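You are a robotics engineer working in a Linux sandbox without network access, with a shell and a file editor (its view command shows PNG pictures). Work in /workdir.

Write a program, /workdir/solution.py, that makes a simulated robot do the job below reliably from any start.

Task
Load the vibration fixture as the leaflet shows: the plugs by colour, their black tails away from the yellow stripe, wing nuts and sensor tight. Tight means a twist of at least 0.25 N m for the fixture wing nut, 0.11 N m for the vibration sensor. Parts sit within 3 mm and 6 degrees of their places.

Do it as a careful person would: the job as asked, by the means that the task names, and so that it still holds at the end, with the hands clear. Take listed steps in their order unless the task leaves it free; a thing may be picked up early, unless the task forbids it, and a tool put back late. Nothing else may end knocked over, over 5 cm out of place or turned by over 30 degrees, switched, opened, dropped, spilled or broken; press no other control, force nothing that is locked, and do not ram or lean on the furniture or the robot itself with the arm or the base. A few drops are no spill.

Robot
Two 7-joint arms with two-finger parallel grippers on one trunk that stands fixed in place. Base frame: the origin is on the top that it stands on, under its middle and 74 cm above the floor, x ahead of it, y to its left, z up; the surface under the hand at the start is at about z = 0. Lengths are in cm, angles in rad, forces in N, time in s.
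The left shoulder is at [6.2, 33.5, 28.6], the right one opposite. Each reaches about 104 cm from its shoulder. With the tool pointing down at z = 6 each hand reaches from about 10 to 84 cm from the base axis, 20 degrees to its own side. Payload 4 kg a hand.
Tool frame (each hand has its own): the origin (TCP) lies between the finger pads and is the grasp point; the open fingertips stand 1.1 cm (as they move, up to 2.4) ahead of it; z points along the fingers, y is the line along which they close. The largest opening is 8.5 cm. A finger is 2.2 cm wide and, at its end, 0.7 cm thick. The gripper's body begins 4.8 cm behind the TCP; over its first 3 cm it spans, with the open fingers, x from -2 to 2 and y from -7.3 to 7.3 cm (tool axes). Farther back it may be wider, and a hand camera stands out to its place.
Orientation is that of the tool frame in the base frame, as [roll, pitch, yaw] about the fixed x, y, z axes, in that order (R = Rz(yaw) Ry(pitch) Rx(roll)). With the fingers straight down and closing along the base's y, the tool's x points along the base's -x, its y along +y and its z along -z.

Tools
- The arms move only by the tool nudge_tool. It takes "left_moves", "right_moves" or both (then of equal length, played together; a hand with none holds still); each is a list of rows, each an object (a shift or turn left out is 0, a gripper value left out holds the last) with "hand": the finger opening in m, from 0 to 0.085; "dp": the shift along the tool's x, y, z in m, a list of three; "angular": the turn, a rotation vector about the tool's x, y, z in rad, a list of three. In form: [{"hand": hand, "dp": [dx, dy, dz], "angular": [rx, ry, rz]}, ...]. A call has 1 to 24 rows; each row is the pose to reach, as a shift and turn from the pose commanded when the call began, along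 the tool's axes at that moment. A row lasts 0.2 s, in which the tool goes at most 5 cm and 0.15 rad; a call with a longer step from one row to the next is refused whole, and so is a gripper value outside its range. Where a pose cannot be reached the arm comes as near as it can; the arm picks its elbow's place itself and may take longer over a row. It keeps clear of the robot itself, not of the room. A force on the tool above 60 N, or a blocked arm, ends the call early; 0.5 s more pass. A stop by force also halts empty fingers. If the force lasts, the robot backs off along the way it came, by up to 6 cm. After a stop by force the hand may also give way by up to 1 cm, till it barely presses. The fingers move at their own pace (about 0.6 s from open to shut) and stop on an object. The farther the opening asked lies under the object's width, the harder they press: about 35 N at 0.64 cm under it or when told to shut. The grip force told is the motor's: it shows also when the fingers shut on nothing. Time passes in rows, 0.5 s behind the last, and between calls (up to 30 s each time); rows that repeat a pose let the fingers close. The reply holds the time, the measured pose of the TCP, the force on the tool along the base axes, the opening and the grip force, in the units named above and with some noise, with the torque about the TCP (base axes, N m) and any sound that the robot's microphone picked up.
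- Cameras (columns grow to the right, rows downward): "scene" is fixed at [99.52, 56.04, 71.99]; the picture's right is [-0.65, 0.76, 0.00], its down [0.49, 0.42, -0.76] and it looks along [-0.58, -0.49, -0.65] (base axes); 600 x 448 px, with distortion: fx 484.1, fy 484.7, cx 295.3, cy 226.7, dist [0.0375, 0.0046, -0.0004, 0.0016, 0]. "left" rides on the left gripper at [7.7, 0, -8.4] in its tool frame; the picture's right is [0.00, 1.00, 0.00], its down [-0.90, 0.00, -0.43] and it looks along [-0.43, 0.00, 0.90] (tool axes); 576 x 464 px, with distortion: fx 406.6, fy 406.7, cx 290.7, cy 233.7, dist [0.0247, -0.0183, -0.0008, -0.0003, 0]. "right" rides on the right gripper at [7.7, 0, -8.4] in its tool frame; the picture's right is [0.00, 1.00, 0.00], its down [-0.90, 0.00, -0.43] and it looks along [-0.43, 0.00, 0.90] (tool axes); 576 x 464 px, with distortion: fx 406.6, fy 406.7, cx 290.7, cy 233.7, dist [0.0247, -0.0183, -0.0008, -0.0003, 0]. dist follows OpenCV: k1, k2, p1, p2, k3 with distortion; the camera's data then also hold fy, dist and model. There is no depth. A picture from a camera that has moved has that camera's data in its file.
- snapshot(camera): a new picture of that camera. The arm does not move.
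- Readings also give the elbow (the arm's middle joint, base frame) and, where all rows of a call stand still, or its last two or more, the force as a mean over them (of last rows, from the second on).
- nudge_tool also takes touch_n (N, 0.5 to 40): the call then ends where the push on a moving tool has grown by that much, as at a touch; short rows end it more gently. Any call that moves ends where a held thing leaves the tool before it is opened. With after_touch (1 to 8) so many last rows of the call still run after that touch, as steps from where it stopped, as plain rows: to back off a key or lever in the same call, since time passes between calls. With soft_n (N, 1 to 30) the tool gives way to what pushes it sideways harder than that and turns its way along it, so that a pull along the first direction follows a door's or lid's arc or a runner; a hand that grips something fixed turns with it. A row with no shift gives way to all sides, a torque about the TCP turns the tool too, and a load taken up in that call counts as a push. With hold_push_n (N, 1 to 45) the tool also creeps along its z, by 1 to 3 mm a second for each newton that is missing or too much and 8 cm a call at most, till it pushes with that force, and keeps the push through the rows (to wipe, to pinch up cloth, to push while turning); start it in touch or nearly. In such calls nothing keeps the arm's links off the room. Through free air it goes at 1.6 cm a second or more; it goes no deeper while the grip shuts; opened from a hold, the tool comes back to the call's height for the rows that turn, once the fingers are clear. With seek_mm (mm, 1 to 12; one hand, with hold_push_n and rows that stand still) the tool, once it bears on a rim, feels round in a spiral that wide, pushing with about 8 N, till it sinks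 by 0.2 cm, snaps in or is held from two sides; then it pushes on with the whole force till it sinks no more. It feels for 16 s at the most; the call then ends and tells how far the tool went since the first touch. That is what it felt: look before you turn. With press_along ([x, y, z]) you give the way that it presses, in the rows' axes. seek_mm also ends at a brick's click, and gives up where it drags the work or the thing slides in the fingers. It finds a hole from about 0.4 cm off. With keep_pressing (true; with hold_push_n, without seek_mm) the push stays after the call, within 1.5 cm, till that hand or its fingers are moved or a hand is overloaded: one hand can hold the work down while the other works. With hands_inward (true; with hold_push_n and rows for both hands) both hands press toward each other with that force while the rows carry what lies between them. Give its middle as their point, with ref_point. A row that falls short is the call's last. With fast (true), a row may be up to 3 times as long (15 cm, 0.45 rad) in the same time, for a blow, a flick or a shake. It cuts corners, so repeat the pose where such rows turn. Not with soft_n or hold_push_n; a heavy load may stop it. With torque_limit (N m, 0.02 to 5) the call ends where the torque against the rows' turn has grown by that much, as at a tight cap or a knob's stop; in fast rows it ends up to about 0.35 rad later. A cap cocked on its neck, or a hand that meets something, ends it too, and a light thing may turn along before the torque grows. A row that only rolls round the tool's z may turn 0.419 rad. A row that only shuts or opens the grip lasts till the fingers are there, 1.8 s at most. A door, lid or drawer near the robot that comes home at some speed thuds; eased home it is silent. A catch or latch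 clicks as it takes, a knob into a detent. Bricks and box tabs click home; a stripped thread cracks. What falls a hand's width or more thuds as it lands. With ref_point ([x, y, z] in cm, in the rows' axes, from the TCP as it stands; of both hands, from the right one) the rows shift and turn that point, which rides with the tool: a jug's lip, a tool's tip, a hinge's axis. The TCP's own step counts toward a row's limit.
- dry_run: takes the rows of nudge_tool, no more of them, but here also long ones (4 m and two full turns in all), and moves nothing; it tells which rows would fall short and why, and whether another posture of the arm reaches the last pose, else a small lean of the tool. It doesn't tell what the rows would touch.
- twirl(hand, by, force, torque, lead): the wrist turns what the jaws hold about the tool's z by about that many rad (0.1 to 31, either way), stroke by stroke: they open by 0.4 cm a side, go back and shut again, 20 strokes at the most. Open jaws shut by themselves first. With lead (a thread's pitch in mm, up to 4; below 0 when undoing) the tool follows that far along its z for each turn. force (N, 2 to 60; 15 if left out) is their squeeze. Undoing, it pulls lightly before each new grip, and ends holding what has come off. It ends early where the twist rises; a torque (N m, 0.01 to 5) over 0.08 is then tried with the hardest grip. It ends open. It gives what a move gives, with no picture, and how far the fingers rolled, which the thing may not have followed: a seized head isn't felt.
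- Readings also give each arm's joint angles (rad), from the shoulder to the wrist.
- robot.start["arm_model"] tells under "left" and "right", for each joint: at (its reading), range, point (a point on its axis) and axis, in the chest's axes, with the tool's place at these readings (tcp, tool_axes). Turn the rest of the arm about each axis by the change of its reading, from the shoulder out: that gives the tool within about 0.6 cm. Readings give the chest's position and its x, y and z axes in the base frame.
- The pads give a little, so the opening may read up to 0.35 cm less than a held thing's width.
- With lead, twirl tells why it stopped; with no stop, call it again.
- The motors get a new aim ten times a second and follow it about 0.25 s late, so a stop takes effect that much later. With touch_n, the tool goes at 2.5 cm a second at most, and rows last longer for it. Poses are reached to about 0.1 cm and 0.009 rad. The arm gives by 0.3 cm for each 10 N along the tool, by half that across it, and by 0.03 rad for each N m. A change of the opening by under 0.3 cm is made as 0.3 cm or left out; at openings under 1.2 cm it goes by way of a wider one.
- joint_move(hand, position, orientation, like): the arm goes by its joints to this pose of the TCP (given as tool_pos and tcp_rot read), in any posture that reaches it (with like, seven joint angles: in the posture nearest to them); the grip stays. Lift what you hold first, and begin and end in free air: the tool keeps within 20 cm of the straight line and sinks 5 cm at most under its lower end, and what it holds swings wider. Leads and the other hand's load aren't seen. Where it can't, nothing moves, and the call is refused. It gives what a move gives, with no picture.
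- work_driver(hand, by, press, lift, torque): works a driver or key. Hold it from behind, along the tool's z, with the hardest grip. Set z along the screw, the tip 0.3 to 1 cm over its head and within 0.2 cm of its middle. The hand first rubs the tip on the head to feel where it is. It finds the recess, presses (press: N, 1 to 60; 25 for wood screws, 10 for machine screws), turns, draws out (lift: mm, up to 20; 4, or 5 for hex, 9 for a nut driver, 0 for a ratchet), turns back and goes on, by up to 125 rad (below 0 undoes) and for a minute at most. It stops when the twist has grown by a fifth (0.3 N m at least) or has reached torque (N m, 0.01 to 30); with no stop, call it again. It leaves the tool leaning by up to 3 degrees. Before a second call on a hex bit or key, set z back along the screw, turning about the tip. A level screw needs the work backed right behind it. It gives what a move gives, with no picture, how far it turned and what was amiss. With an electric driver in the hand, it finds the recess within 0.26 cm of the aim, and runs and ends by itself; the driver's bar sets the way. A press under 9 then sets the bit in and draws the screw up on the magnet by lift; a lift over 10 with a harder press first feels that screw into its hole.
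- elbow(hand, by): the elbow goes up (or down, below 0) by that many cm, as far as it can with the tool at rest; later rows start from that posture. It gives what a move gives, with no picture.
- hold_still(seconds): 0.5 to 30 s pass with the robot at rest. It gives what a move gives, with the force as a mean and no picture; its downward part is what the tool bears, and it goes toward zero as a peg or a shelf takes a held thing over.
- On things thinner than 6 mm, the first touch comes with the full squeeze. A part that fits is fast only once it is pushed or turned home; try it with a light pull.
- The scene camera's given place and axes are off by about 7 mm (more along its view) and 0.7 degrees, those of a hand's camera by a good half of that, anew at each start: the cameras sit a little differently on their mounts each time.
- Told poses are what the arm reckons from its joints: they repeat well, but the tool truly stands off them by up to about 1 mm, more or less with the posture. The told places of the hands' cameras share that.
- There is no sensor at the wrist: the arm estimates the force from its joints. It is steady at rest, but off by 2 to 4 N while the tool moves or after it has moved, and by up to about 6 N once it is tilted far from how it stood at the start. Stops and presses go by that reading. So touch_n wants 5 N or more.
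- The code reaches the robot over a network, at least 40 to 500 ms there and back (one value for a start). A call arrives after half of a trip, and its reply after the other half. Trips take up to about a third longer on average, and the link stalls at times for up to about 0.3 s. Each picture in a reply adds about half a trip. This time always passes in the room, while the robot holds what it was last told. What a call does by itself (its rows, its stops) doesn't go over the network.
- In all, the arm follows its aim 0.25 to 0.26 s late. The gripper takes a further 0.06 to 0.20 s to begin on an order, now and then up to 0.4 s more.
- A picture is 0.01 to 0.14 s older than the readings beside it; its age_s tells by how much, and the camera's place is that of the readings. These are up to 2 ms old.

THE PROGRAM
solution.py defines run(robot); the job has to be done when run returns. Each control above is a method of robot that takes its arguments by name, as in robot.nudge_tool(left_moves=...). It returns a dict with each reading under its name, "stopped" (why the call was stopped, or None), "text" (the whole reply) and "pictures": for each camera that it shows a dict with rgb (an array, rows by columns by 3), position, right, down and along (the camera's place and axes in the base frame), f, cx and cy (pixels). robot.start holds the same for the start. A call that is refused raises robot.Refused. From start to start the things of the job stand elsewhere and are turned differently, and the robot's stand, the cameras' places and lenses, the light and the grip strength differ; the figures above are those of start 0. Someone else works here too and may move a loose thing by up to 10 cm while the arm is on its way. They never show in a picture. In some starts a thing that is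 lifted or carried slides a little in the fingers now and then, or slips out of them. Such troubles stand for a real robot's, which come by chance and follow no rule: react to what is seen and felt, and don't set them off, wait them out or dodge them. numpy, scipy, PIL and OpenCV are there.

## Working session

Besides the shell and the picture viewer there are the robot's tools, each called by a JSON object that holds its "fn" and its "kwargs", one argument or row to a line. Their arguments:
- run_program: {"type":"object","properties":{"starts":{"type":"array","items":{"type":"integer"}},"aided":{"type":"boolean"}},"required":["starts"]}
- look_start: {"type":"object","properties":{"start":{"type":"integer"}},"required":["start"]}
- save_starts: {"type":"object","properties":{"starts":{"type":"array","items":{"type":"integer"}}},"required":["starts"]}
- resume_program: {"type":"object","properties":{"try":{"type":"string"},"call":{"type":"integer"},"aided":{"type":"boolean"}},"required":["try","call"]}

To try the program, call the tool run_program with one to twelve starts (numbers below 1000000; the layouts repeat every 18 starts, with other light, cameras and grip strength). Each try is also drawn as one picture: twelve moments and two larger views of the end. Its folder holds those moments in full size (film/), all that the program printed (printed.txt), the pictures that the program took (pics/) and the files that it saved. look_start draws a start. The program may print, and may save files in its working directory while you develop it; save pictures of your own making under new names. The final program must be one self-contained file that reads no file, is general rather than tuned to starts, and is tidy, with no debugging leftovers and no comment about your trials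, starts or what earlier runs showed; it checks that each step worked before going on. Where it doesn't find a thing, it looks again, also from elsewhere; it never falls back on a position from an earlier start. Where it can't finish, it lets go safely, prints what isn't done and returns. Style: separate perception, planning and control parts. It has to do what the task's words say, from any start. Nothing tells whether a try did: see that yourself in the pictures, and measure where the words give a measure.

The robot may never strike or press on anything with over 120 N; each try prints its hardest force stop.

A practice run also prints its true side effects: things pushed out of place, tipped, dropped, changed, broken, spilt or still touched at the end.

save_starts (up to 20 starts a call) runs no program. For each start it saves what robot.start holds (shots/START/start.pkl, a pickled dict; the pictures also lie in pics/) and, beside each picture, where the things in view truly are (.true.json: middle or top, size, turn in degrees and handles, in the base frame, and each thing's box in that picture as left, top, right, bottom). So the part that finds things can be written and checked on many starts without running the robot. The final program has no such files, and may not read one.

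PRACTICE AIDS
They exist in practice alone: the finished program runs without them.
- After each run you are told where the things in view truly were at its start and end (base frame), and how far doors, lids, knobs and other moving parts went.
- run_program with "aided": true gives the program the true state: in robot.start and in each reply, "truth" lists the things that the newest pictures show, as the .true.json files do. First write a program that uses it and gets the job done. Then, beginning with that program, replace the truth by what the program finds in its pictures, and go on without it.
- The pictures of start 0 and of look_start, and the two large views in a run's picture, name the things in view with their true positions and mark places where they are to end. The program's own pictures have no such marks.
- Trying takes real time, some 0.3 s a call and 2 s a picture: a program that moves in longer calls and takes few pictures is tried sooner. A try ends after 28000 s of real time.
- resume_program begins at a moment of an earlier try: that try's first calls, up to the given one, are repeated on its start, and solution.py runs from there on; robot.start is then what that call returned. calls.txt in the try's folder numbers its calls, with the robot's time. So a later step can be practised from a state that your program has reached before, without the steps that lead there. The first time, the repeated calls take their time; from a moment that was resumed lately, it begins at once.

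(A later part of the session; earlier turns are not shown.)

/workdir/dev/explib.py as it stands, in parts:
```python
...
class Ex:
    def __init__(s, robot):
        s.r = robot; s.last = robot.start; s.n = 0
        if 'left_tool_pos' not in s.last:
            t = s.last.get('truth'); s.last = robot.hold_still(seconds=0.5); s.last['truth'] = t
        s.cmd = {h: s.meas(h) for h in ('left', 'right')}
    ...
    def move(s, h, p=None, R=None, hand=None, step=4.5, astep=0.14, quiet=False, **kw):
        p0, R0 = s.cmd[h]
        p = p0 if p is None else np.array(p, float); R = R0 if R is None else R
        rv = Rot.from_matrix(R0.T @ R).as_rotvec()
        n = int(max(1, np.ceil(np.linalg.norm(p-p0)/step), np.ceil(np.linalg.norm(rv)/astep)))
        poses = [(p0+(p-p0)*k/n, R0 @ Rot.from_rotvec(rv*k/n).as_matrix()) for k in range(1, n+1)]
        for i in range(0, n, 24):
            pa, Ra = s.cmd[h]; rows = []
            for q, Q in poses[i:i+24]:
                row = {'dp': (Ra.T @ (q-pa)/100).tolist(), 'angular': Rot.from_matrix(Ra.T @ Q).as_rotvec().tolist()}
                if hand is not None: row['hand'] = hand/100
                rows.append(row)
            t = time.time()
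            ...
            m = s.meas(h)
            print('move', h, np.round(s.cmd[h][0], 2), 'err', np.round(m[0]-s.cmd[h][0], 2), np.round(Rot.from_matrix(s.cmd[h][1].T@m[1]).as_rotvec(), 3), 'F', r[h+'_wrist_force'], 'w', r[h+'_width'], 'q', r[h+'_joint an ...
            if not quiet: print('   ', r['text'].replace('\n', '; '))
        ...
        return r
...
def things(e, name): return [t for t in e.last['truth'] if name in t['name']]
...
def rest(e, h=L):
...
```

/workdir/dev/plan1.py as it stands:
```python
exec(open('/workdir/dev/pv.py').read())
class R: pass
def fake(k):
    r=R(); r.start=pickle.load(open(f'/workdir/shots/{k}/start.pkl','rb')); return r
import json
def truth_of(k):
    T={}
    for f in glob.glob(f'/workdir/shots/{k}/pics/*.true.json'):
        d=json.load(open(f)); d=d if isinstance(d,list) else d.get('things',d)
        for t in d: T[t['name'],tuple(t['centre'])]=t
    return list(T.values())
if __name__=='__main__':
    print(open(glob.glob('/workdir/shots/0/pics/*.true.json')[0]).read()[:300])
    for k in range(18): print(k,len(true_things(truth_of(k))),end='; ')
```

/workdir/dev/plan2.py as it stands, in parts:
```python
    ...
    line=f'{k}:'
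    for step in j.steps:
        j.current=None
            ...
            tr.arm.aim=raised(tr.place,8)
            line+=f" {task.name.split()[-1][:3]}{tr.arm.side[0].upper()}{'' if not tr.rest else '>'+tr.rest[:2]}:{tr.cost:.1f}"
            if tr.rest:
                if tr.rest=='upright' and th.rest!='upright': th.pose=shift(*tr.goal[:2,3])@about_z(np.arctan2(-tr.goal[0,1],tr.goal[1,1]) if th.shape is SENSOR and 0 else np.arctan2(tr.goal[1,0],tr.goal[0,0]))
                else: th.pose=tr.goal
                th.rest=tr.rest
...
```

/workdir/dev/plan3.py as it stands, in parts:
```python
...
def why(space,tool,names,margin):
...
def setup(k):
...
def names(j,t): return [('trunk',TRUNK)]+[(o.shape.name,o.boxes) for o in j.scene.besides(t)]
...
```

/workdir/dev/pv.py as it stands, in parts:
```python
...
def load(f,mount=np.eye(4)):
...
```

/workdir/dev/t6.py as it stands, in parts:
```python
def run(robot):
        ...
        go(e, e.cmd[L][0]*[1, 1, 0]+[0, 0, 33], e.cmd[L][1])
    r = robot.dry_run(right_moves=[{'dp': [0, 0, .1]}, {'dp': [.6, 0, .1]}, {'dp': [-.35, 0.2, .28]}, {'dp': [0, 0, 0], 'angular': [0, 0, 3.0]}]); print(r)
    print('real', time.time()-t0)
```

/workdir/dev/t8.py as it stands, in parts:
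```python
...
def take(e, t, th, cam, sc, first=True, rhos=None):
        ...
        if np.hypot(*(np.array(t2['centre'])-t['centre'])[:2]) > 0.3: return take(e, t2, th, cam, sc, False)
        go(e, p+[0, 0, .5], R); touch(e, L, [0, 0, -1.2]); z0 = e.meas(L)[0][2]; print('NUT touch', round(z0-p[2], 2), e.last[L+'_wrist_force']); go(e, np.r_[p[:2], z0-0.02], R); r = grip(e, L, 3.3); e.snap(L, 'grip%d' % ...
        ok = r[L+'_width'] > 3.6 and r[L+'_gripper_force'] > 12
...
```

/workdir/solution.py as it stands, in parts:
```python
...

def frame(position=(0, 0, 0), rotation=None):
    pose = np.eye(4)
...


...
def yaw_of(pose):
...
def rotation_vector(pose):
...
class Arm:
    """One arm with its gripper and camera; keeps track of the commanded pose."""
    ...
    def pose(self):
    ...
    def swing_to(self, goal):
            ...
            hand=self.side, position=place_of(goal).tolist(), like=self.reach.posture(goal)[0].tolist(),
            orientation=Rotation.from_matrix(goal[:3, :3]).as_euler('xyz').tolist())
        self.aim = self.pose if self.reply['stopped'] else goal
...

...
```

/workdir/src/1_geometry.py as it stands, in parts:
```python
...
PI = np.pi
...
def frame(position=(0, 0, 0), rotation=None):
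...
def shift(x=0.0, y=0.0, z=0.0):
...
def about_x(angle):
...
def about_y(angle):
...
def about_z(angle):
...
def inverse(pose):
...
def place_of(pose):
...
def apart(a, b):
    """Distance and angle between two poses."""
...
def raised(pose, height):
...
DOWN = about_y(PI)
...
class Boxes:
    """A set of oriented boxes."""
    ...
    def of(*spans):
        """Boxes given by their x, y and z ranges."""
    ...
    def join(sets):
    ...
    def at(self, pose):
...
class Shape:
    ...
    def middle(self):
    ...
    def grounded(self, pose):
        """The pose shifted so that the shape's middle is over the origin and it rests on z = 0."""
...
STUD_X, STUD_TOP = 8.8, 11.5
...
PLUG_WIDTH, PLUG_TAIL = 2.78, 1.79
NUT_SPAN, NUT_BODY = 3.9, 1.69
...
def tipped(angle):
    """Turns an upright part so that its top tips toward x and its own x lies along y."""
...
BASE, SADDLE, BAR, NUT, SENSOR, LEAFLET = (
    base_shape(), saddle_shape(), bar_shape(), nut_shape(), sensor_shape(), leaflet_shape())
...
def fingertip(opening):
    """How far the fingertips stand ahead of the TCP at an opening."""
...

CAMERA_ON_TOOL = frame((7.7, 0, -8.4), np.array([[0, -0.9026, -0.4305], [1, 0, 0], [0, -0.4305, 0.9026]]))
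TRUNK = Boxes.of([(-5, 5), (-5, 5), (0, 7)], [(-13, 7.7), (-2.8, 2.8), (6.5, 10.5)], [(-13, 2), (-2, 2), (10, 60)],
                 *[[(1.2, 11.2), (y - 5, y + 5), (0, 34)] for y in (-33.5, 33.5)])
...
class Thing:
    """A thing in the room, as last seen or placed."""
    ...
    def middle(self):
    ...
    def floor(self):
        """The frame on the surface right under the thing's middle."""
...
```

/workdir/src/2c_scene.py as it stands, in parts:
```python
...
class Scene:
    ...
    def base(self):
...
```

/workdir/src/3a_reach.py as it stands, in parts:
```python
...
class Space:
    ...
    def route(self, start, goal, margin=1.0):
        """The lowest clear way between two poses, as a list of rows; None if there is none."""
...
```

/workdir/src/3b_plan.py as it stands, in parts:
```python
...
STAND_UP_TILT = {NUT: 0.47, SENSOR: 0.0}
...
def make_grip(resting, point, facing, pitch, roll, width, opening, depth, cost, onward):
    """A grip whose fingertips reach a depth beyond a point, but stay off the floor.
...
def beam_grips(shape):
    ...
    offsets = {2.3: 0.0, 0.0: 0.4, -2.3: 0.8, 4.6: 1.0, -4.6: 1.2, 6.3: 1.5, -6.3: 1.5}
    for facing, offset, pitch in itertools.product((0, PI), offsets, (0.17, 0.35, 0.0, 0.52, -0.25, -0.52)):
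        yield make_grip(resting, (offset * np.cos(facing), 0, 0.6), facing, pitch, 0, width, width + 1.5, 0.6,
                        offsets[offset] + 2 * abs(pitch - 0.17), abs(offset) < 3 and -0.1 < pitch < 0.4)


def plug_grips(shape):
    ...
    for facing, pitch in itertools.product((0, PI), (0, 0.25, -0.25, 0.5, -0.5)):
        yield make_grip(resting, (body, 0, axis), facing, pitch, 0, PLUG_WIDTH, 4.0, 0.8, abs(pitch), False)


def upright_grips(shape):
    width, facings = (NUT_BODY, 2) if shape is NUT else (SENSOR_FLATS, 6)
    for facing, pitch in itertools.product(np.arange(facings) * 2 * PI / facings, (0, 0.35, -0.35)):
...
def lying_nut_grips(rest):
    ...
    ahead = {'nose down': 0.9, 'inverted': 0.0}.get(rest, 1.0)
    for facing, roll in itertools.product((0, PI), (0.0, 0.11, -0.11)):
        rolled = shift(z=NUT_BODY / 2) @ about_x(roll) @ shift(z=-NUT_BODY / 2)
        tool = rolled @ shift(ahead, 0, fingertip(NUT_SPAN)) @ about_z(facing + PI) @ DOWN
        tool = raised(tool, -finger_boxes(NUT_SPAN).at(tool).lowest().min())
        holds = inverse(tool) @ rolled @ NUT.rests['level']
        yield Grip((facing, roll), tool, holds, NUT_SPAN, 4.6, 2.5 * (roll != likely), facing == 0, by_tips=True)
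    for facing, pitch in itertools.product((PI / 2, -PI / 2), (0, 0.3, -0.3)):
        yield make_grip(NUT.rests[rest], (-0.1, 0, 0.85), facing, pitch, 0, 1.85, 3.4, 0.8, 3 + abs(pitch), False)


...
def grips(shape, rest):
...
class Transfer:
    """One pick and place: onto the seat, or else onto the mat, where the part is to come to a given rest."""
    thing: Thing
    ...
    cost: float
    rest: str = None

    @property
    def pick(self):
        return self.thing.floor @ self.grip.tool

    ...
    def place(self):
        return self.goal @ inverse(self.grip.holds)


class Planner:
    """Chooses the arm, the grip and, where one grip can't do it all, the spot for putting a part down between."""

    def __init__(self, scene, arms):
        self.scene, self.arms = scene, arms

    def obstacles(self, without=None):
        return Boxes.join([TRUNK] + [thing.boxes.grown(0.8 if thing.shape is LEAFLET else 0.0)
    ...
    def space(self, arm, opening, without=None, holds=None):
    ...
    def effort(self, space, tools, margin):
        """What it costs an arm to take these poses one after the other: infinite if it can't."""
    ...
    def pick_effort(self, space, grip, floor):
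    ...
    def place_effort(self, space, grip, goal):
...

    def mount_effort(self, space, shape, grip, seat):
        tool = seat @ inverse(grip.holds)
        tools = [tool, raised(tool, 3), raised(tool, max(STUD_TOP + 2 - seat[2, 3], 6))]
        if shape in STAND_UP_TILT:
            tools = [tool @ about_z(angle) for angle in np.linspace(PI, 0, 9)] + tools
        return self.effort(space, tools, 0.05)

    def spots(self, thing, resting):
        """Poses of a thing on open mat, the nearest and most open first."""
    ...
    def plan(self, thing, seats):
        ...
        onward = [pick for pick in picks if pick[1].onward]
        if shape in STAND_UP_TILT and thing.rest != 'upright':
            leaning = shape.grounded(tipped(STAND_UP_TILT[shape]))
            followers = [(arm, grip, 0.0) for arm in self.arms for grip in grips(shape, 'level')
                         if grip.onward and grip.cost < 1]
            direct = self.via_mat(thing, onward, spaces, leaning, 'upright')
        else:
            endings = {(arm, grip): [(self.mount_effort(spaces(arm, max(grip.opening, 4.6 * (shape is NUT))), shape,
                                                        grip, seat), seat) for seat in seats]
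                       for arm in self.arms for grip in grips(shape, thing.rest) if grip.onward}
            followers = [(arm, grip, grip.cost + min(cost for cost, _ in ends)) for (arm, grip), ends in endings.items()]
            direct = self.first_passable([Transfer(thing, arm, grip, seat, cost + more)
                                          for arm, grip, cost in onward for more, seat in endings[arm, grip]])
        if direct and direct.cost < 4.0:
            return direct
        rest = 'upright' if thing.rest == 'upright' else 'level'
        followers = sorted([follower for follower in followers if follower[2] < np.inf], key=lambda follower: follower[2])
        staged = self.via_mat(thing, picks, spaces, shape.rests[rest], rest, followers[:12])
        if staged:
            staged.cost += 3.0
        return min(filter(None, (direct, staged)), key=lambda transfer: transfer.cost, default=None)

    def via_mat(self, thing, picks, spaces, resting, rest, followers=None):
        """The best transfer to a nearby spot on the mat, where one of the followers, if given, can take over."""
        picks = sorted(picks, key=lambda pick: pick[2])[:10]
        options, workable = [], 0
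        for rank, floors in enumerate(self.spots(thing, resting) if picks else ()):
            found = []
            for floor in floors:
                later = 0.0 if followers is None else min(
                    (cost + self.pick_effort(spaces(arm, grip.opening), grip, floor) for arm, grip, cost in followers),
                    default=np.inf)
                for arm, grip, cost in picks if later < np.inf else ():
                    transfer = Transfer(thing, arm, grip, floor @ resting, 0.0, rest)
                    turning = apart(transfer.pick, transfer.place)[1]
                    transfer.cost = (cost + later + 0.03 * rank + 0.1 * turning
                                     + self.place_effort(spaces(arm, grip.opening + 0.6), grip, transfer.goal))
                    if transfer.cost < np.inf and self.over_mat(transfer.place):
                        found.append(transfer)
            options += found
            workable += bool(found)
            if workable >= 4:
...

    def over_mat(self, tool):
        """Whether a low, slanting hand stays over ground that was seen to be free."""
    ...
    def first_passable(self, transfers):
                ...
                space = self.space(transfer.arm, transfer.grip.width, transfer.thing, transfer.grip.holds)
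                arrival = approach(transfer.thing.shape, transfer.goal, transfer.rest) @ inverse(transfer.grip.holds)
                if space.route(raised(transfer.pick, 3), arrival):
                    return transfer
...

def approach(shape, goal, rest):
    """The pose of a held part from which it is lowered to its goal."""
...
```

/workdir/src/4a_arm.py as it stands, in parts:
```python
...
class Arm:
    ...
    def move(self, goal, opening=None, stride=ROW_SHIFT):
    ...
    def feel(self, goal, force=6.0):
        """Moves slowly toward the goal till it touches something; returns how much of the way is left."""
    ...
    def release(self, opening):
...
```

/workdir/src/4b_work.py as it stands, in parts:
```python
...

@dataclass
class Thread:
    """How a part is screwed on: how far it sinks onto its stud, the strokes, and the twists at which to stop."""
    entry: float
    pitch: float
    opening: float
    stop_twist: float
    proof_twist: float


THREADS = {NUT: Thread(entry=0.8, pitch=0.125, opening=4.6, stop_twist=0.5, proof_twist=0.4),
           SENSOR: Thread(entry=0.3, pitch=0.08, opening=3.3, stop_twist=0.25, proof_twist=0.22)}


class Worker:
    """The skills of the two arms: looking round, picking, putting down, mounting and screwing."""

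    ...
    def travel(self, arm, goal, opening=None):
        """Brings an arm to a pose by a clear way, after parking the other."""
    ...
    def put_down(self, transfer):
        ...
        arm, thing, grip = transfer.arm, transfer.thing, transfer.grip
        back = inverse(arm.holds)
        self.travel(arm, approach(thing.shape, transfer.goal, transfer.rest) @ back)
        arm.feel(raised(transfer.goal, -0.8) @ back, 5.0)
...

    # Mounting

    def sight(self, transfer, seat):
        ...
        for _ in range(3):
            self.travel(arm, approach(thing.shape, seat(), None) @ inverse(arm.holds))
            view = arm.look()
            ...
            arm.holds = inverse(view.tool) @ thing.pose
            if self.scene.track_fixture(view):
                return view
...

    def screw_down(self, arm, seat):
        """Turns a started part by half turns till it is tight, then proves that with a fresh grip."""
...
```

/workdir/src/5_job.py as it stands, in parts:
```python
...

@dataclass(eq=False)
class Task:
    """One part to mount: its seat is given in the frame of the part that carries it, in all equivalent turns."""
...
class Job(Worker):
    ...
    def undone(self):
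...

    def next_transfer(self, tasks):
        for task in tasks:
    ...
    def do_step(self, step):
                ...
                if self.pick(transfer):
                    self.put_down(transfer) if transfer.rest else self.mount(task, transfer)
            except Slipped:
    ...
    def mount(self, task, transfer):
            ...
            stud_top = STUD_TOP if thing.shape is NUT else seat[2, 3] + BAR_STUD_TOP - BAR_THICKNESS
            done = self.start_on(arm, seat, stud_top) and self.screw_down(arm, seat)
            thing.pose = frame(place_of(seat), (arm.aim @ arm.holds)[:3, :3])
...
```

```bash
cd /workdir; python - <<'E'
p='src/1_geometry.py'; s=open(p).read()
a=s.index('TRUNK = Boxes.of'); b=s.index('@dataclass(eq=False)\nclass Thing')
s=s[:a]+'''TRUNK = Boxes.join([post(0, 0, 4.8, 6.5), post(6.2, 33.5, 4.8, 34), post(6.2, -33.5, 4.8, 34),
                    Boxes.of([(-13, 7.3), (-2.6, 2.6), (6.5, 10.1)], [(-13, 2), (-2, 2), (10, 60)])])


'''+s[b:]
s=s.replace('''CAMERA_ON_TOOL = frame''','''def post(x, y, radius, height):
    slab = Boxes.of([(-radius, radius), (-0.42 * radius, 0.42 * radius), (0, height)])
    return Boxes.join([slab.at(shift(x, y) @ about_z(k * PI / 4)) for k in range(4)])


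CAMERA_ON_TOOL = frame''')
open(p,'w').write(s)
p='src/3b_plan.py'; s=open(p).read()
s=s.replace('''        yield make_grip(resting, (body, 0, axis), facing, pitch, 0, PLUG_WIDTH, 4.0, 0.8, abs(pitch), False)
''','''        yield make_grip(resting, (body, 0, axis), facing, pitch, 0, PLUG_WIDTH, 4.0, 0.8, abs(pitch), False)
    for facing, lean, roll in itertools.product((0, PI), (0, 0.25), (0, 0.3, -0.3)):
        yield make_grip(resting, (body - 3.2, 0, axis), facing, lean * np.cos(facing), roll, PLUG_TAIL, 3.0, 0.8,
                        1 + lean, False)
''')
s=s.replace('''    def mount_effort(self, space, shape, grip, seat):
        tool = seat @ inverse(grip.holds)
        tools = [tool, raised(tool, 3), raised(tool, max(STUD_TOP + 2 - seat[2, 3], 6))]
        if shape in STAND_UP_TILT:
            tools = [tool @ about_z(angle) for angle in np.linspace(PI, 0, 9)] + tools
        return self.effort(space, tools, 0.05)
''','''    def mount_effort(self, space, grip, seat, stroke):
        tool = seat @ inverse(grip.holds)
        tools = [tool @ about_z(angle) for angle in np.arange(stroke + 0.2, 0, -0.3) if stroke]
        tools += [tool, raised(tool, 3), raised(tool, max(STUD_TOP + 2 - seat[2, 3], 6))]
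        return self.effort(space, tools, 0.05) + (1.5 if 0 < stroke < PI else 0)
''')
s=s.replace('''            endings = {(arm, grip): [(self.mount_effort(spaces(arm, max(grip.opening, 4.6 * (shape is NUT))), shape,
                                                        grip, seat), seat) for seat in seats]
                       for arm in self.arms for grip in grips(shape, thing.rest) if grip.onward}
            followers = [(arm, grip, grip.cost + min(cost for cost, _ in ends)) for (arm, grip), ends in endings.items()]
            direct = self.first_passable([Transfer(thing, arm, grip, seat, cost + more)
                                          for arm, grip, cost in onward for more, seat in endings[arm, grip]])
''','''            thread = THREADS.get(shape)
            endings = {(arm, grip): [
                (self.mount_effort(spaces(arm, thread.opening if thread else grip.opening), grip, seat, stroke), seat, stroke)
                for seat in seats for stroke in (thread.strokes if thread else [0])]
                for arm in self.arms for grip in grips(shape, thing.rest) if grip.onward}
            followers = [(arm, grip, grip.cost + min(end[0] for end in ends)) for (arm, grip), ends in endings.items()]
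            direct = self.first_passable([Transfer(thing, arm, grip, seat, cost + more, stroke=stroke)
                                          for arm, grip, cost in onward for more, seat, stroke in endings[arm, grip]])
''')
s=s.replace('''    rest: str = None

    @property
    def pick''','''    rest: str = None
    stroke: float = 0.0

    @property
    def pick''')
s=s.replace('''@dataclass(eq=False)
class Grip:''','''@dataclass
class Thread:
    """How a part is screwed on."""
    entry: float  # its height over its seat when the thread takes
    pitch: float
    strokes: tuple  # the angles after which the fingers can take it anew
    opening: float  # lets the fingers turn back around it
    stop_twist: float
    proof_twist: float


THREADS = {NUT: Thread(0.8, 0.125, (PI, PI / 2), 4.6, 0.5, 0.4), SENSOR: Thread(0.3, 0.08, (PI, PI / 3), 3.3, 0.25, 0.22)}


@dataclass(eq=False)
class Grip:''')
open(p,'w').write(s)
p='src/4b_work.py'; s=open(p).read()
a=s.index('@dataclass\nclass Thread'); b=s.index('class Worker')
s=s[:a]+s[b:]
a=s.index('    def screw_down')
s=s[:a]+'''    def screw_down(self, arm, seat, stroke):
        """Turns a started part stroke by stroke; tells whether it became tight."""
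        shape, holds = arm.load.shape, arm.holds
        thread, arm.load = THREADS[shape], None
        centred = frame(place_of(arm.pose @ holds), arm.aim[:3, :3])
        arm.move(raised(arm.aim, 0.1))
        lowest, sink = (seat @ inverse(holds))[2, 3], thread.pitch * stroke / (2 * PI)
        for number in range(int((thread.entry + 0.5) / sink)):
            start, left = arm.aim, stroke
            step = 0.4 if (number + 3) * sink < thread.entry else 0.2
            while left > 0.03 and arm.roll(left, step, np.clip(arm.aim[2, 3] - lowest, 0, sink * left / stroke),
                                           torque_limit=thread.stop_twist):
                if self.proves_tight(arm, thread):
                    return True
                left = stroke - apart(start, arm.aim)[1]
            arm.grip(thread.opening)
            arm.roll(-stroke, 0.4)
            arm.move(raised(centred, arm.aim[2, 3] - centred[2, 3]))
            arm.grip(NUT_SPAN - 0.7 if shape is NUT and stroke < PI and number % 2 == 0 else 0)
        arm.grip(thread.opening)
        return False

    def proves_tight(self, arm, thread):
        """Takes a fresh grip, so that no twist is left in the arm, and tries whether the part resists the proof twist."""
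        squeeze = arm.width - 0.7
        arm.grip(thread.opening)
        arm.grip(squeeze)
        if not arm.roll(0.45, 0.05, torque_limit=thread.proof_twist):
            return False
        arm.grip(thread.opening)
        return True


'''
open(p,'w').write(s)
p='src/5_job.py'; s=open(p).read()
s=s.replace("self.screw_down(arm, seat)","self.screw_down(arm, seat, transfer.stroke)")
open(p,'w').write(s)
E
cat > dev/plan4.py <<'E'
src=open('/workdir/dev/plan2.py').read()
src=src.replace("    for step in j.steps:","""    fp=Planner.first_passable
    def fp2(self,trs):
        r=fp(self,trs); fin=sorted(t.cost for t in trs if t.cost<np.inf)
        if trs and (r is None or r.cost>fin[0]+.5) and fin: print('   FP',trs[0].thing.shape.name,trs[0].thing.middle,trs[0].rest,len(fin),fin[:2],r and r.cost)
        if not fin: print('   none',trs and (trs[0].thing.shape.name,trs[0].thing.middle,trs[0].rest))
        return r
    j.planner.first_passable=lambda trs:fp2(j.planner,trs)
    for step in j.steps:""",1)
exec(src)
E
python dev/plan4.py 0 7 13 6 3 11 14 | grep -v "none \[\]"
```

```text
0: sadL:2.0 pluR:2.0 pluR:1.8 pluL:1.9 sadL:1.1 pluL:3.6 pluL>le:5.9 pluL:1.4 pluL:1.9 barR:1.7 nutL>up:2.0 nutL:2.4 nutR>up:3.8 nutL:2.4 senL>up:3.0 senL:2.4 5s
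7: sadL:1.7 pluR:1.7 pluL:1.7 pluR:1.9 sadL:1.3 pluR>le:8.1 pluL:1.7 pluL:1.7 pluR:2.6 barR:2.2 nutL>up:1.8 nutR:3.2 nutL>up:6.7 nutR:2.4 senL>le:6.3 senR>up:4.1 senL:2.4 6s
13: sadL>le:6.7 sadL:1.7 pluR:2.0 pluL:1.9 pluL:1.7 FAIL(upper saddle) pluR:1.8 pluL:2.2 pluL:2.6 barR:1.7 nutL>up:1.9 nutL:2.4 nutL>up:2.8 nutL:2.4 senL>le:6.2 senL>up:2.4 senL:2.4 4s
6: sadL:1.7 pluR:1.7 pluR:1.7 pluL:1.7 sadL:1.8 pluL:2.2 pluR:2.2 pluL:1.7 barL:1.7 nutL>up:2.0 nutL:2.4 FAIL(right wing nut) senL>le:6.2 senL>up:2.5 senL:2.4 4s
   none ('saddle', array([76.7 ,  6.1 ,  1.78]), None)
3: sadL:1.7 pluR:1.7 pluL:1.7 pluR:1.7 sadR:2.3 pluR:3.1 pluR:3.1 pluR:2.2 barR:2.5 nutL>up:1.9 nutL>up:8.4 nutL:2.6 nutL>up:3.2 nutL>up:8.0 nutR:3.0 senL>le:6.2 senR>up:3.1 senL:2.4 5s
   none ('orange plug', array([ 31.9 , -38.3 ,   1.39]), None)
11: sadL:2.9 pluL:1.9 pluL:3.2 pluR:4.1 sadR:2.7 pluR:2.6 pluR:3.2 pluL>le:5.9 pluL:2.3 barL:1.8 nutL:2.4 nutR>up:2.7 nutL:2.4 senR>up:4.5 senL:2.6 6s
   none ('grey plug', array([ 19.8 , -41.  ,   1.39]), None)
14: sadR:1.9 pluL:1.9 pluL:1.9 pluR:3.3 sadR:1.0 pluL:3.7 pluR:3.7 pluL:3.2 barR:1.7 nutL:2.4 nutR>up:2.9 nutL:2.4 senL>le:6.2 senR>up:4.2 senL:2.4 5s
```

```bash
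cd /workdir; cat > dev/plan5.py <<'E'
exec(open('/workdir/dev/plan3.py').read().split('for k,S,xy')[0])
for k,S,xy in ((13,SADDLE,(85,3)),(6,NUT,(41,2))):
    j=setup(k); t=min(j.scene.all(S),key=lambda t:np.linalg.norm(t.middle[:2]-xy))
    if S is NUT:
        j.scene.things=[o for o in j.scene.things if o.shape in (BASE,NUT,SENSOR,LEAFLET)]
        for st in j.steps[:5]:
            for task in st: task.part=Thing(task.shape,j.seats(task)[0]); j.scene.things.append(task.part)
    a=j.arms[0]
    for g in grips(S,t.rest):
        tool=t.floor@g.tool; w=[why(j.planner.space(a,g.opening,t),x,names(j,t),.2) for x in (tool,tool@shift(z=-3),tool@shift(z=-8),raised(tool,5))]
        if w[0]!='reach': print(k,np.round(g.name,2),w)
E
python dev/plan5.py
```

```text
13 [ 2.3   0.   -0.52  0.    4.57] ['ok', 'ok', 'ok', 'ok']
13 [ 0.    0.   -0.52  0.    4.57] ['ok', 'ok', 'ok', 'ok']
13 [ 4.6   0.   -0.52  0.    4.57] ['ok', 'ok', 'ok', 'ok']
13 [ 6.3   0.   -0.52  0.    4.57] ['ok', 'ok', 'ok', 'ok']
13 [-0.    3.14  0.52  0.    4.57] ['ok', 'ok', 'ok', 'ok']
13 [2.3  3.14 0.52 0.   4.57] ['ok', 'ok', 'ok', 'ok']
13 [4.6  3.14 0.35 0.   4.57] ['ok', 'ok', 'ok', 'ok']
13 [4.6  3.14 0.52 0.   4.57] ['ok', 'ok', 'ok', 'ok']
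13 [6.3  3.14 0.35 0.   4.57] ['ok', 'ok', 'ok', 'ok']
13 [6.3  3.14 0.52 0.   4.57] ['ok', 'ok', 'ok', 'ok']
6 [0. 0.] ['base1/h3', 'ok', 'ok', 'ok']
6 [0.   0.11] ['base1/h3', 'ok', 'ok', 'ok']
6 [ 0.   -0.11] ['base1/h3', 'ok', 'ok', 'ok']
6 [3.14 0.  ] ['ok', 'ok', 'ok', 'ok']
6 [3.14 0.11] ['ok', 'ok', 'ok', 'ok']
6 [ 3.14 -0.11] ['ok', 'ok', 'ok', 'ok']
6 [-0.1   1.57  0.    0.    1.85] ['saddle0/h1', 'saddle1/h1', 'ok', 'ok']
6 [-0.1   1.57  0.3   0.    1.85] ['saddle0/h1', 'ok', 'ok', 'ok']
6 [-0.1   1.57 -0.3   0.    1.85] ['saddle1/h1', 'saddle1/h1', 'ok', 'clamp bar0/h1']
6 [-0.1  -1.57  0.    0.    1.85] ['saddle0/h1', 'saddle1/h1', 'ok', 'ok']
6 [-0.1  -1.57  0.3   0.    1.85] ['saddle1/h1', 'saddle1/h1', 'ok', 'clamp bar0/h1']
6 [-0.1  -1.57 -0.3   0.    1.85] ['saddle0/h1', 'ok', 'ok', 'ok']
```

```bash
cd /workdir; python - <<'E'
p='src/3b_plan.py'; s=open(p).read()
s=s.replace('''    for facing, offset, pitch in itertools.product((0, PI), offsets, (0.17, 0.35, 0.0, 0.52, -0.25, -0.52)):
        yield make_grip(resting, (offset * np.cos(facing), 0, 0.6), facing, pitch, 0, width, width + 1.5, 0.6,
                        offsets[offset] + 2 * abs(pitch - 0.17), abs(offset) < 3 and -0.1 < pitch < 0.4)
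''','''    leans = [(pitch, 0) for pitch in (0.17, 0.35, 0.0, 0.52, -0.25, -0.52)] + [(0.17, 0.1), (0.17, -0.1)]
    for facing, offset, (pitch, roll) in itertools.product((0, PI), offsets, leans):
        yield make_grip(resting, (offset * np.cos(facing), 0, 0.6), facing, pitch, roll, width, width + 1.3, 0.6,
                        offsets[offset] + 2 * abs(pitch - 0.17) + 2 * bool(roll),
                        abs(offset) < 3 and -0.1 < pitch < 0.4 and not roll)
''')
s=s.replace('''    for facing, roll in itertools.product((0, PI), (0.0, 0.11, -0.11)):
        rolled = shift(z=NUT_BODY / 2) @ about_x(roll) @ shift(z=-NUT_BODY / 2)
        tool = rolled @ shift(ahead, 0, fingertip(NUT_SPAN)) @ about_z(facing + PI) @ DOWN
''','''    for facing, pitch, roll in itertools.product((0, PI), (0, 0.25, -0.25), (0.0, 0.11, -0.11)):
        rolled = shift(z=NUT_BODY / 2) @ about_x(roll) @ shift(z=-NUT_BODY / 2)
        tool = (rolled @ shift(0.5 if pitch else ahead) @ about_z(facing + PI) @ DOWN @ about_y(pitch)
                @ shift(z=-fingertip(NUT_SPAN)))
''')
s=s.replace('''        yield Grip((facing, roll), tool, holds, NUT_SPAN, 4.6, 2.5 * (roll != likely), facing == 0, by_tips=True)
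''','''        yield Grip((facing, pitch, roll), tool, holds, NUT_SPAN, 4.6, 3.5 * (roll != likely) + 6 * abs(pitch),
                   facing == pitch == 0, by_tips=True)
''')
s=s.replace('''    """One pick and place: onto the seat, or else onto the mat, where the part is to come to a given rest."""''','''    """One pick and place: onto the seat, or else onto the mat, where a given outcome is expected."""''')
s=s.replace('''    rest: str = None
    stroke''','''    outcome: Thing = None
    stroke''')
a=s.index("        if shape in STAND_UP_TILT and thing.rest != 'upright':"); b=s.index('    def over_mat')
s=s[:a]+'''        if shape in STAND_UP_TILT and thing.rest != 'upright':
            direct = self.via_mat(thing, onward, spaces, 'upright', self.followers(shape, 'upright'))
            followers = self.followers(shape, 'level')
        else:
            thread = THREADS.get(shape)
            endings = {(arm, grip): [
                (self.mount_effort(spaces(arm, thread.opening if thread else grip.opening), grip, seat, stroke), seat, stroke)
                for seat in seats for stroke in (thread.strokes if thread else [0])]
                for arm, grip, _ in self.followers(shape, thing.rest)}
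            direct = self.first_passable([Transfer(thing, arm, grip, seat, cost + more, stroke=stroke)
                                          for arm, grip, cost in onward for more, seat, stroke in endings[arm, grip]])
            followers = [(arm, grip, grip.cost + min(end[0] for end in ends)) for (arm, grip), ends in endings.items()]
        if direct and direct.cost < 4.0:
            return direct
        staged = self.via_mat(thing, picks, spaces, 'upright' if thing.rest == 'upright' else 'level', followers)
        if staged:
            staged.cost += 3.0
        return min(filter(None, (direct, staged)), key=lambda transfer: transfer.cost, default=None)

    def followers(self, shape, rest):
        return [(arm, grip, grip.cost) for arm in self.arms for grip in grips(shape, rest) if grip.onward]

    def via_mat(self, thing, picks, spaces, rest, followers):
        """The best transfer to a nearby spot on the mat where the thing rests as asked, and a follower can take it."""
        shape = thing.shape
        picks, followers = [sorted([way for way in ways if way[2] < np.inf], key=lambda way: way[2])[:12]
                            for ways in (picks, followers)]
        resting = released = shape.rests[rest]
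        if rest == 'upright' != thing.rest:
            resting, released = tipped(0), shape.grounded(tipped(STAND_UP_TILT[shape]))
        options, workable = [], 0
        for rank, floors in enumerate(self.spots(thing, released) if picks and followers else ()):
            known = len(options)
            for floor in floors:
                outcome = Thing(shape, floor @ resting, rest)
                later = min(cost + self.pick_effort(spaces(arm, grip.opening), grip, outcome.floor)
                            for arm, grip, cost in followers)
                for arm, grip, cost in picks if later < np.inf else ():
                    transfer = Transfer(thing, arm, grip, floor @ released, 0.0, outcome)
                    transfer.cost = (cost + later + 0.03 * rank + 0.1 * apart(transfer.pick, transfer.place)[1]
                                     + self.place_effort(spaces(arm, grip.opening + 0.6), grip, transfer.goal))
                    if transfer.cost < np.inf and self.over_mat(transfer.place):
                        options.append(transfer)
            workable += len(options) > known
            if workable >= 6:
                break
        return self.first_passable(options)

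'''+s[b:]
s=s.replace("approach(transfer.thing.shape, transfer.goal, transfer.rest) @ inverse(transfer.grip.holds)\n                if space.route(raised(transfer.pick, 3), arrival):","raised(transfer.place, transfer.lead)\n                if space.route(raised(transfer.pick, 3), arrival):")
a=s.index('def approach'); s=s[:a]
s=s.replace('''        return self.goal @ inverse(self.grip.holds)

''','''        return self.goal @ inverse(self.grip.holds)

    @property
    def lead(self):
        """From how high over its goal the part is lowered."""
        if self.outcome is None and self.thing.shape in (SADDLE, BAR):
            return STUD_TOP + 1.5 - self.goal[2, 3]
        return 3.5

''')
open(p,'w').write(s)
p='src/4b_work.py'; s=open(p).read()
a=s.index("        back = inverse(arm.holds)\n        self.travel(arm, approach"); b=s.index('    # Mounting')
s=s[:a]+'''        place = transfer.goal @ inverse(arm.holds)
        self.travel(arm, raised(place, transfer.lead))
        arm.feel(raised(place, -0.8), 5.0)
        arm.release(grip.opening + 0.6)
        arm.move(raised(arm.aim, 5))
        thing.pose, thing.rest, thing.failed_grips = transfer.outcome.pose, transfer.outcome.rest, []

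'''+s[b:]
s=s.replace("approach(thing.shape, seat(), None) @ inverse(arm.holds)","raised(seat(), transfer.lead) @ inverse(arm.holds)")
open(p,'w').write(s)
p='src/5_job.py'; s=open(p).read()
s=s.replace("if transfer.rest else","if transfer.outcome else")
open(p,'w').write(s)
p='dev/plan2.py'; s=open(p).read()
a=s.index("            line+=f\" {task"); b=s.index("            else: th.pose")
s=s[:a]+'''            line+=f" {task.name.split()[-1][:3]}{tr.arm.side[0].upper()}{'' if not tr.outcome else '>'+tr.outcome.rest[:2]}{'q'*(0<tr.stroke<3)}:{tr.cost:.0f}"
            if tr.outcome: th.pose,th.rest=tr.outcome.pose,tr.outcome.rest
'''+s[b:]
open(p,'w').write(s)
E
(python dev/plan2.py 0 2 4 6 8 10 12 14 16 > /tmp/a.txt 2>&1 &); python dev/plan2.py 1 3 5 7 9 11 13 15 17; sleep 10; cat /tmp/a.txt
```

```text
  File "/workdir/dev/plan2.py", line 24
    th.rest=tr.rest
IndentationError: unexpected indent  File "/workdir/dev/plan2.py", line 24
    th.rest=tr.rest
IndentationError: unexpected indent
```

```bash
cd /workdir; sed -n 18,30p dev/plan2.py | cut -c1-120; python - <<'E'
p='dev/plan2.py'; L=open(p).read().split('\n')
L=[l for l in L if 'th.rest=tr.rest' not in l and 'else: th.pose=tr.goal' not in l]
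open(p,'w').write('\n'.join(L))
E
(python dev/plan2.py 0 2 4 6 8 10 12 14 16 > /tmp/a.txt 2>&1 &); python dev/plan2.py 1 3 5 7 9 11 13 15 17; sleep 10; cat /tmp/a.txt
```

```text
            j.current=th=tr.thing
            for a in j.arms: a.aim=j.rest_pose(a)
            tr.arm.aim=raised(tr.place,8)
            line+=f" {task.name.split()[-1][:3]}{tr.arm.side[0].upper()}{'' if not tr.outcome else '>'+tr.outcome.rest[:
            if tr.outcome: th.pose,th.rest=tr.outcome.pose,tr.outcome.rest
            else: th.pose=tr.goal
                th.rest=tr.rest
            else: th.pose=j.seats(task)[0] if th.shape is SADDLE else tr.goal; th.mounted=True; task.part=th
    print(line,f'{time.time()-t0:.0f}s',flush=True)
1: sadL:2 pluL:2 pluR:2 pluL:2 sadL:2 pluR:3 pluR:3 pluL:3 barR:4 nutL>up:3 nutL:2 nutL>up:3 nutL:2 senL>le:6 senR>up:3 senL:2 8s
3: sadL:2 pluR:2 pluL:2 pluR:2 sadR:2 pluR:3 pluR:3 pluR:2 barR:3 nutL>up:3 nutR:3 nutR>up:4 nutL:2 senL>le:6 senL>up:3 senL:2 9s
5: sadR:2 pluR:2 pluR:2 pluL:2 sadL:1 pluR:2 pluL:2 pluL:3 barR:3 nutL>up:3 nutL:2 nutR>up:3 nutL:4 senR>up:4 senL:2 7s
7: sadL:2 pluR:2 pluL:2 pluR:2 sadL:1 pluR>le:8 pluL:2 pluL:2 pluR:3 barR:3 nutL>up:3 nutR:2 nutL>up:8 nutR:2 senL>le:7 senR>up:5 senL:2 12s
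9: sadL:2 pluR:2 pluR:2 pluR:2 sadL:1 pluR:2 pluR:2 pluL:2 barR:3 nutL>le:6 nutL>up:3 nutL:3 nutL>le:8 nutL>up:3 nutR:3 senL>le:6 senL>up:3 senL:2 9s
11: sadL:3 pluL:2 pluL:3 pluR:4 sadR:3 pluR:3 pluR:3 pluL>le:6 pluL:2 barL:3 nutL:2 nutR>up:3 nutL:2 senR>up:5 senL:2 10s
13: sadL>le:7 sadL:2 pluR:2 pluL:2 pluL:2 sadL>le:7 sadL:1 pluR:2 pluL:2 pluL:3 barR:2 nutL>up:3 nutL:2 nutL>up:3 nutL:2 senL>le:6 senL>up:3 senL:2 10s
15: sadR:2 pluR:3 pluR:2 pluL:2 sadL>le:5 sadR:1 pluL:2 pluL:2 pluL:2 barR:3 nutR>up:4 nutR:2 nutR>up:4 nutR:2 senL>up:3 senL:2 8s
17: sadL:2 pluR:2 pluR:2 pluR:2 sadL:1 pluL:2 pluL:3 pluL:2 barR:3 nutL>up:3 nutL:4 nutR>le:7 nutR>up:5 nutR:2 senR>up:4 senL:2 10s
0: sadL:2 pluR:2 pluR:2 pluL:2 sadL:1 pluL:4 pluL>le:6 pluL:1 pluL:2 barR:2 nutL>up:3 nutL:2 nutR>up:4 nutL:2 senL>up:3 senL:2 13s
2: sadL:2 pluL:2 pluR:2 pluR:2 sadR:2 pluL:2 pluL:3 pluR:2 barR:3 nutR>up:5 nutL:4 nutL>up:7 nutR:3 senR>up:4 senR:2 10s
4: sadL:2 pluR:2 pluR:2 pluR:2 sadR>le:6 sadL:1 pluR:2 pluL:2 pluL:2 barL:2 nutR>up:5 nutL:2 nutL>le:8 nutL>up:3 nutR:3 senL>le:6 senL>up:3 senL:2 12s
6: sadL:2 pluR:2 pluR:2 pluL:2 sadL:2 pluL:2 pluR:2 pluL:2 barL:2 nutL>up:3 nutL:2 nutL>le:8 nutL>up:3 nutL:2 senL>le:6 senL>up:3 senL:2 10s
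8: sadL:2 pluL:2 pluR:2 pluR:2 sadL:1 pluL:3 pluR:2 pluR:2 barR:3 nutL>up:3 nutL:3 nutL>up:3 nutL:2 senL>up:3 senL:2 6s
10: sadL:2 pluL:2 pluR:2 pluL:2 sadR:1 pluR:3 pluR:2 pluR:2 barR:3 nutL>up:3 nutL:2 nutL>up:5 nutR:2 senL>le:7 senL>up:3 senL:2 10s
12: sadL:2 pluL:2 pluR:2 pluR:2 sadL:2 pluL:2 pluR:2 pluL:2 barR:3 nutL>up:3 nutL:4 nutR>up:4 nutL:2 senL>up:3 senL:2 10s
14: sadR:2 pluL:2 pluL:2 pluR:3 sadR:1 pluL:4 pluR:4 pluL:3 barR:2 nutL:2 nutR>up:4 nutL:2 senL>le:6 senL>up:3 senL:2 8s
16: sadL:2 pluL:2 pluR:2 pluR:2 sadL:1 pluR:3 pluL:3 pluL:2 barR:2 nutL>up:3 nutL:2 nutL>up:3 nutL:2 senL>up:3 senL:2 6s
```

```bash
cd /workdir; ls runs/020_start0/pics | head -12; cat runs/020_start0/pics/*left.json | head -c 600; df -h /workdir | tail -1
cat > dev/harness.py <<'E'


# ---- development harness ----
import pickle, time, traceback, functools
_log = open('log.txt', 'w'); _depth = [0]; _meta = []; _job = [None]; _truth = [None]; _sim = [0]
def P(*a): print('  ' * _depth[0] + ' '.join(map(str, a)), file=_log, flush=True)
def _r(x, n=2): return np.round(np.asarray(x, float), n).tolist()
def _s(x):
    if isinstance(x, Thing): return f'<{x.shape.name} {x.rest} {_r(x.middle)} yaw {np.degrees(yaw_of(x.floor)):.1f} s{x.score:.2f}>'
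    if isinstance(x, Transfer): return f'<T {x.arm.side} {_s(x.thing)} grip {_r(x.grip.name)} to {_r(place_of(x.goal), 1)} {x.outcome.rest if x.outcome else "seat"} st{x.stroke:.1f} c{x.cost:.1f}>'
    if isinstance(x, Arm): return x.side
    if isinstance(x, Task): return x.name
    if isinstance(x, View): return f'v{x.n}'
    if isinstance(x, np.ndarray): return str(_r(place_of(x)) if x.shape == (4, 4) else _r(x))
    if isinstance(x, (list, tuple)): return '[' + ','.join(map(_s, x[:9])) + ']'
    if isinstance(x, float): return f'{x:.2f}'
    if isinstance(x, dict) or callable(x): return '..'
    return str(x)[:90]
def _truth_of(t):
    T = [u for u in _truth[0] or [] if t.shape.name.split()[-1] in u['name'] and t.shape.name.split()[0] in u['name']]
    if not T: return ''
    u = min(T, key=lambda u: np.linalg.norm(np.array(u['centre']) - t.middle)); return f"TRUE {u['centre']} yaw {u['yaw']} tilt {u['tilt']} z {u['foot_top_z']}"
def _trace(cls, name, brief=False):
    f = getattr(cls, name)
    @functools.wraps(f)
    def g(self, *a, **k):
        if not brief: P(name, *map(_s, a))
        before = [(x, x.pose.copy()) for x in a if isinstance(x, Thing)] or ([(self.base, self.base.pose.copy())] if name == 'track_fixture' else [])
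        _depth[0] += 1; t = time.process_time()
        try: r = f(self, *a, **k)
        except Exception as e:
            P('!!', type(e).__name__, e); raise
        finally: _depth[0] -= 1
        more = ''.join(f' d{_r(place_of(inverse(p) @ x.pose))} r{_r(np.degrees(rotation_vector(inverse(p) @ x.pose)), 1)} {_truth_of(x)}' for x, p in before if cls is Scene)
        if brief: P(name, *map(_s, a), '->', _s(r), more, f'cpu{time.process_time() - t:.1f}')
        elif r is not None: P('=>', name, _s(r))
        if cls is Scene and _meta: _meta[-1]['after'] = _state()
        return r
    setattr(cls, name, g)
def _state(): return [(t.shape.name, t.pose.copy(), t.rest, t.mounted) for t in _job[0].scene.things]
for n in 'survey calibrate search inspect pick put_down sight slide_on lay_in start_on screw_down proves_tight'.split():
    if hasattr(Worker, n): _trace(Worker, n)
for n in ('mount',): _trace(Job, n)
_trace(Job, 'next_transfer', True)
for n in 'take_stock sharpen recognise track_fixture track_part track_held'.split(): _trace(Scene, n, True)
_look = Arm.look
def _look2(self):
    v = _look(self); v.n = len(_meta)
    _meta.append(dict(side=self.side, tool=v.tool, width=v.opening, mount=self.mount, state=_state(), truth=_truth[0], time=_sim[0], holds=self.holds))
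    pickle.dump(_meta, open('meta.pkl', 'wb')); return v
Arm.look = _look2
class _Robot:
    def __init__(s, r): s._r = r; s.start = r.start; s.Refused = r.Refused
    def __getattr__(s, n):
        def call(**k):
            r = getattr(s._r, n)(**k); _truth[0] = r.get('truth', _truth[0]); _sim[0] = r.get('time_s', _sim[0])
            h = k.get('hand') or ('left' if 'left_moves' in k else 'right' if 'right_moves' in k else None)
            if h:
                rows = k.get(h + '_moves', []); st = (r['stopped'] or '').replace('stopped in ', '').split(';')[0][:70]
                opts = {a: b for a, b in k.items() if a not in ('left_moves', 'right_moves', 'hand', 'position', 'orientation', 'like')}
                snd = [l for l in r['text'].split('\n') if 'sound' in l.lower() or 'heard' in l.lower()]
                P('.', r['time_s'], n[:5], h[0], len(rows), *([f"h{rows[0]['hand'] * 100:.1f}"] if rows and 'hand' in rows[0] else []), opts or '', r[h + '_tool_pos'], 'w', r[h + '_width'], 'F', r[h + '_wrist_force'], 'Mz', r[h + '_moment'][2], 'q', _r(r[h + '_joint angles'][2::2], 1), st, *snd)
            return r
        return call
_run = run
_init = Job.__init__
def _init2(self, robot): _job[0] = self; _init(self, robot)
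Job.__init__ = _init2
def run(robot):
    t = time.time()
    try: _run(_Robot(robot))
    except Exception:
        P(traceback.format_exc()); print(traceback.format_exc()[-600:])
    pickle.dump(_meta, open('meta.pkl', 'wb'))
    P('END sim', _sim[0], 'real', round(time.time() - t), 'cpu', round(time.process_time()), 'undone', [t.name for t in _job[0].undone()])
E
cat > build.sh <<'E'
#!/bin/bash
cd /workdir
python - "$1" <<'P'
import glob,sys
text='\n\n\n'.join(open(f).read().strip('\n') for f in sorted(glob.glob('src/*.py')))+'\n'
if sys.argv[1]!='final': text+=open('dev/harness.py').read()
compile(text,'solution.py','exec'); open('solution.py','w').write(text); print(text.count('\n'),'lines')
P
E
chmod +x build.sh; ./build.sh dev
```

```text
000_left.json
000_left.png
000_right.json
000_right.png
000_scene.json
000_scene.png
008_left.json
008_left.png
011_left.json
011_left.png
013_left.json
013_left.png
{"position": [25.61, 17.47, 45.11], "right": [-0.0022, 1.0, -0.0012], "down": [0.9026, 0.0025, 0.4307], "along": [0.4307, -0.0002, -0.9026], "f": 406.6, "cx": 290.7, "cy": 233.7, "fy": 406.7, "dist": [0.0247, -0.0183, -0.0008, -0.0003, 0], "model": "radial", "age_s": 0.107}{"position": [67.96, 12.12, 50.08], "right": [-0.3269, -0.9451, 0.0019], "down": [-0.9451, 0.3269, 0.0011], "along": [-0.0017, -0.0014, -1.0], "f": 406.6, "cx": 290.7, "cy": 233.7, "fy": 406.7, "dist": [0.0247, -0.0183, -0.0008, -0.0003, 0], "model": "radial", "age_s": 0.131}{"position": [42.02, 16.03, 50.0], "right": [-0.43/dev/vda        252G  2.6G   79G   4% /
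1850 lines
```

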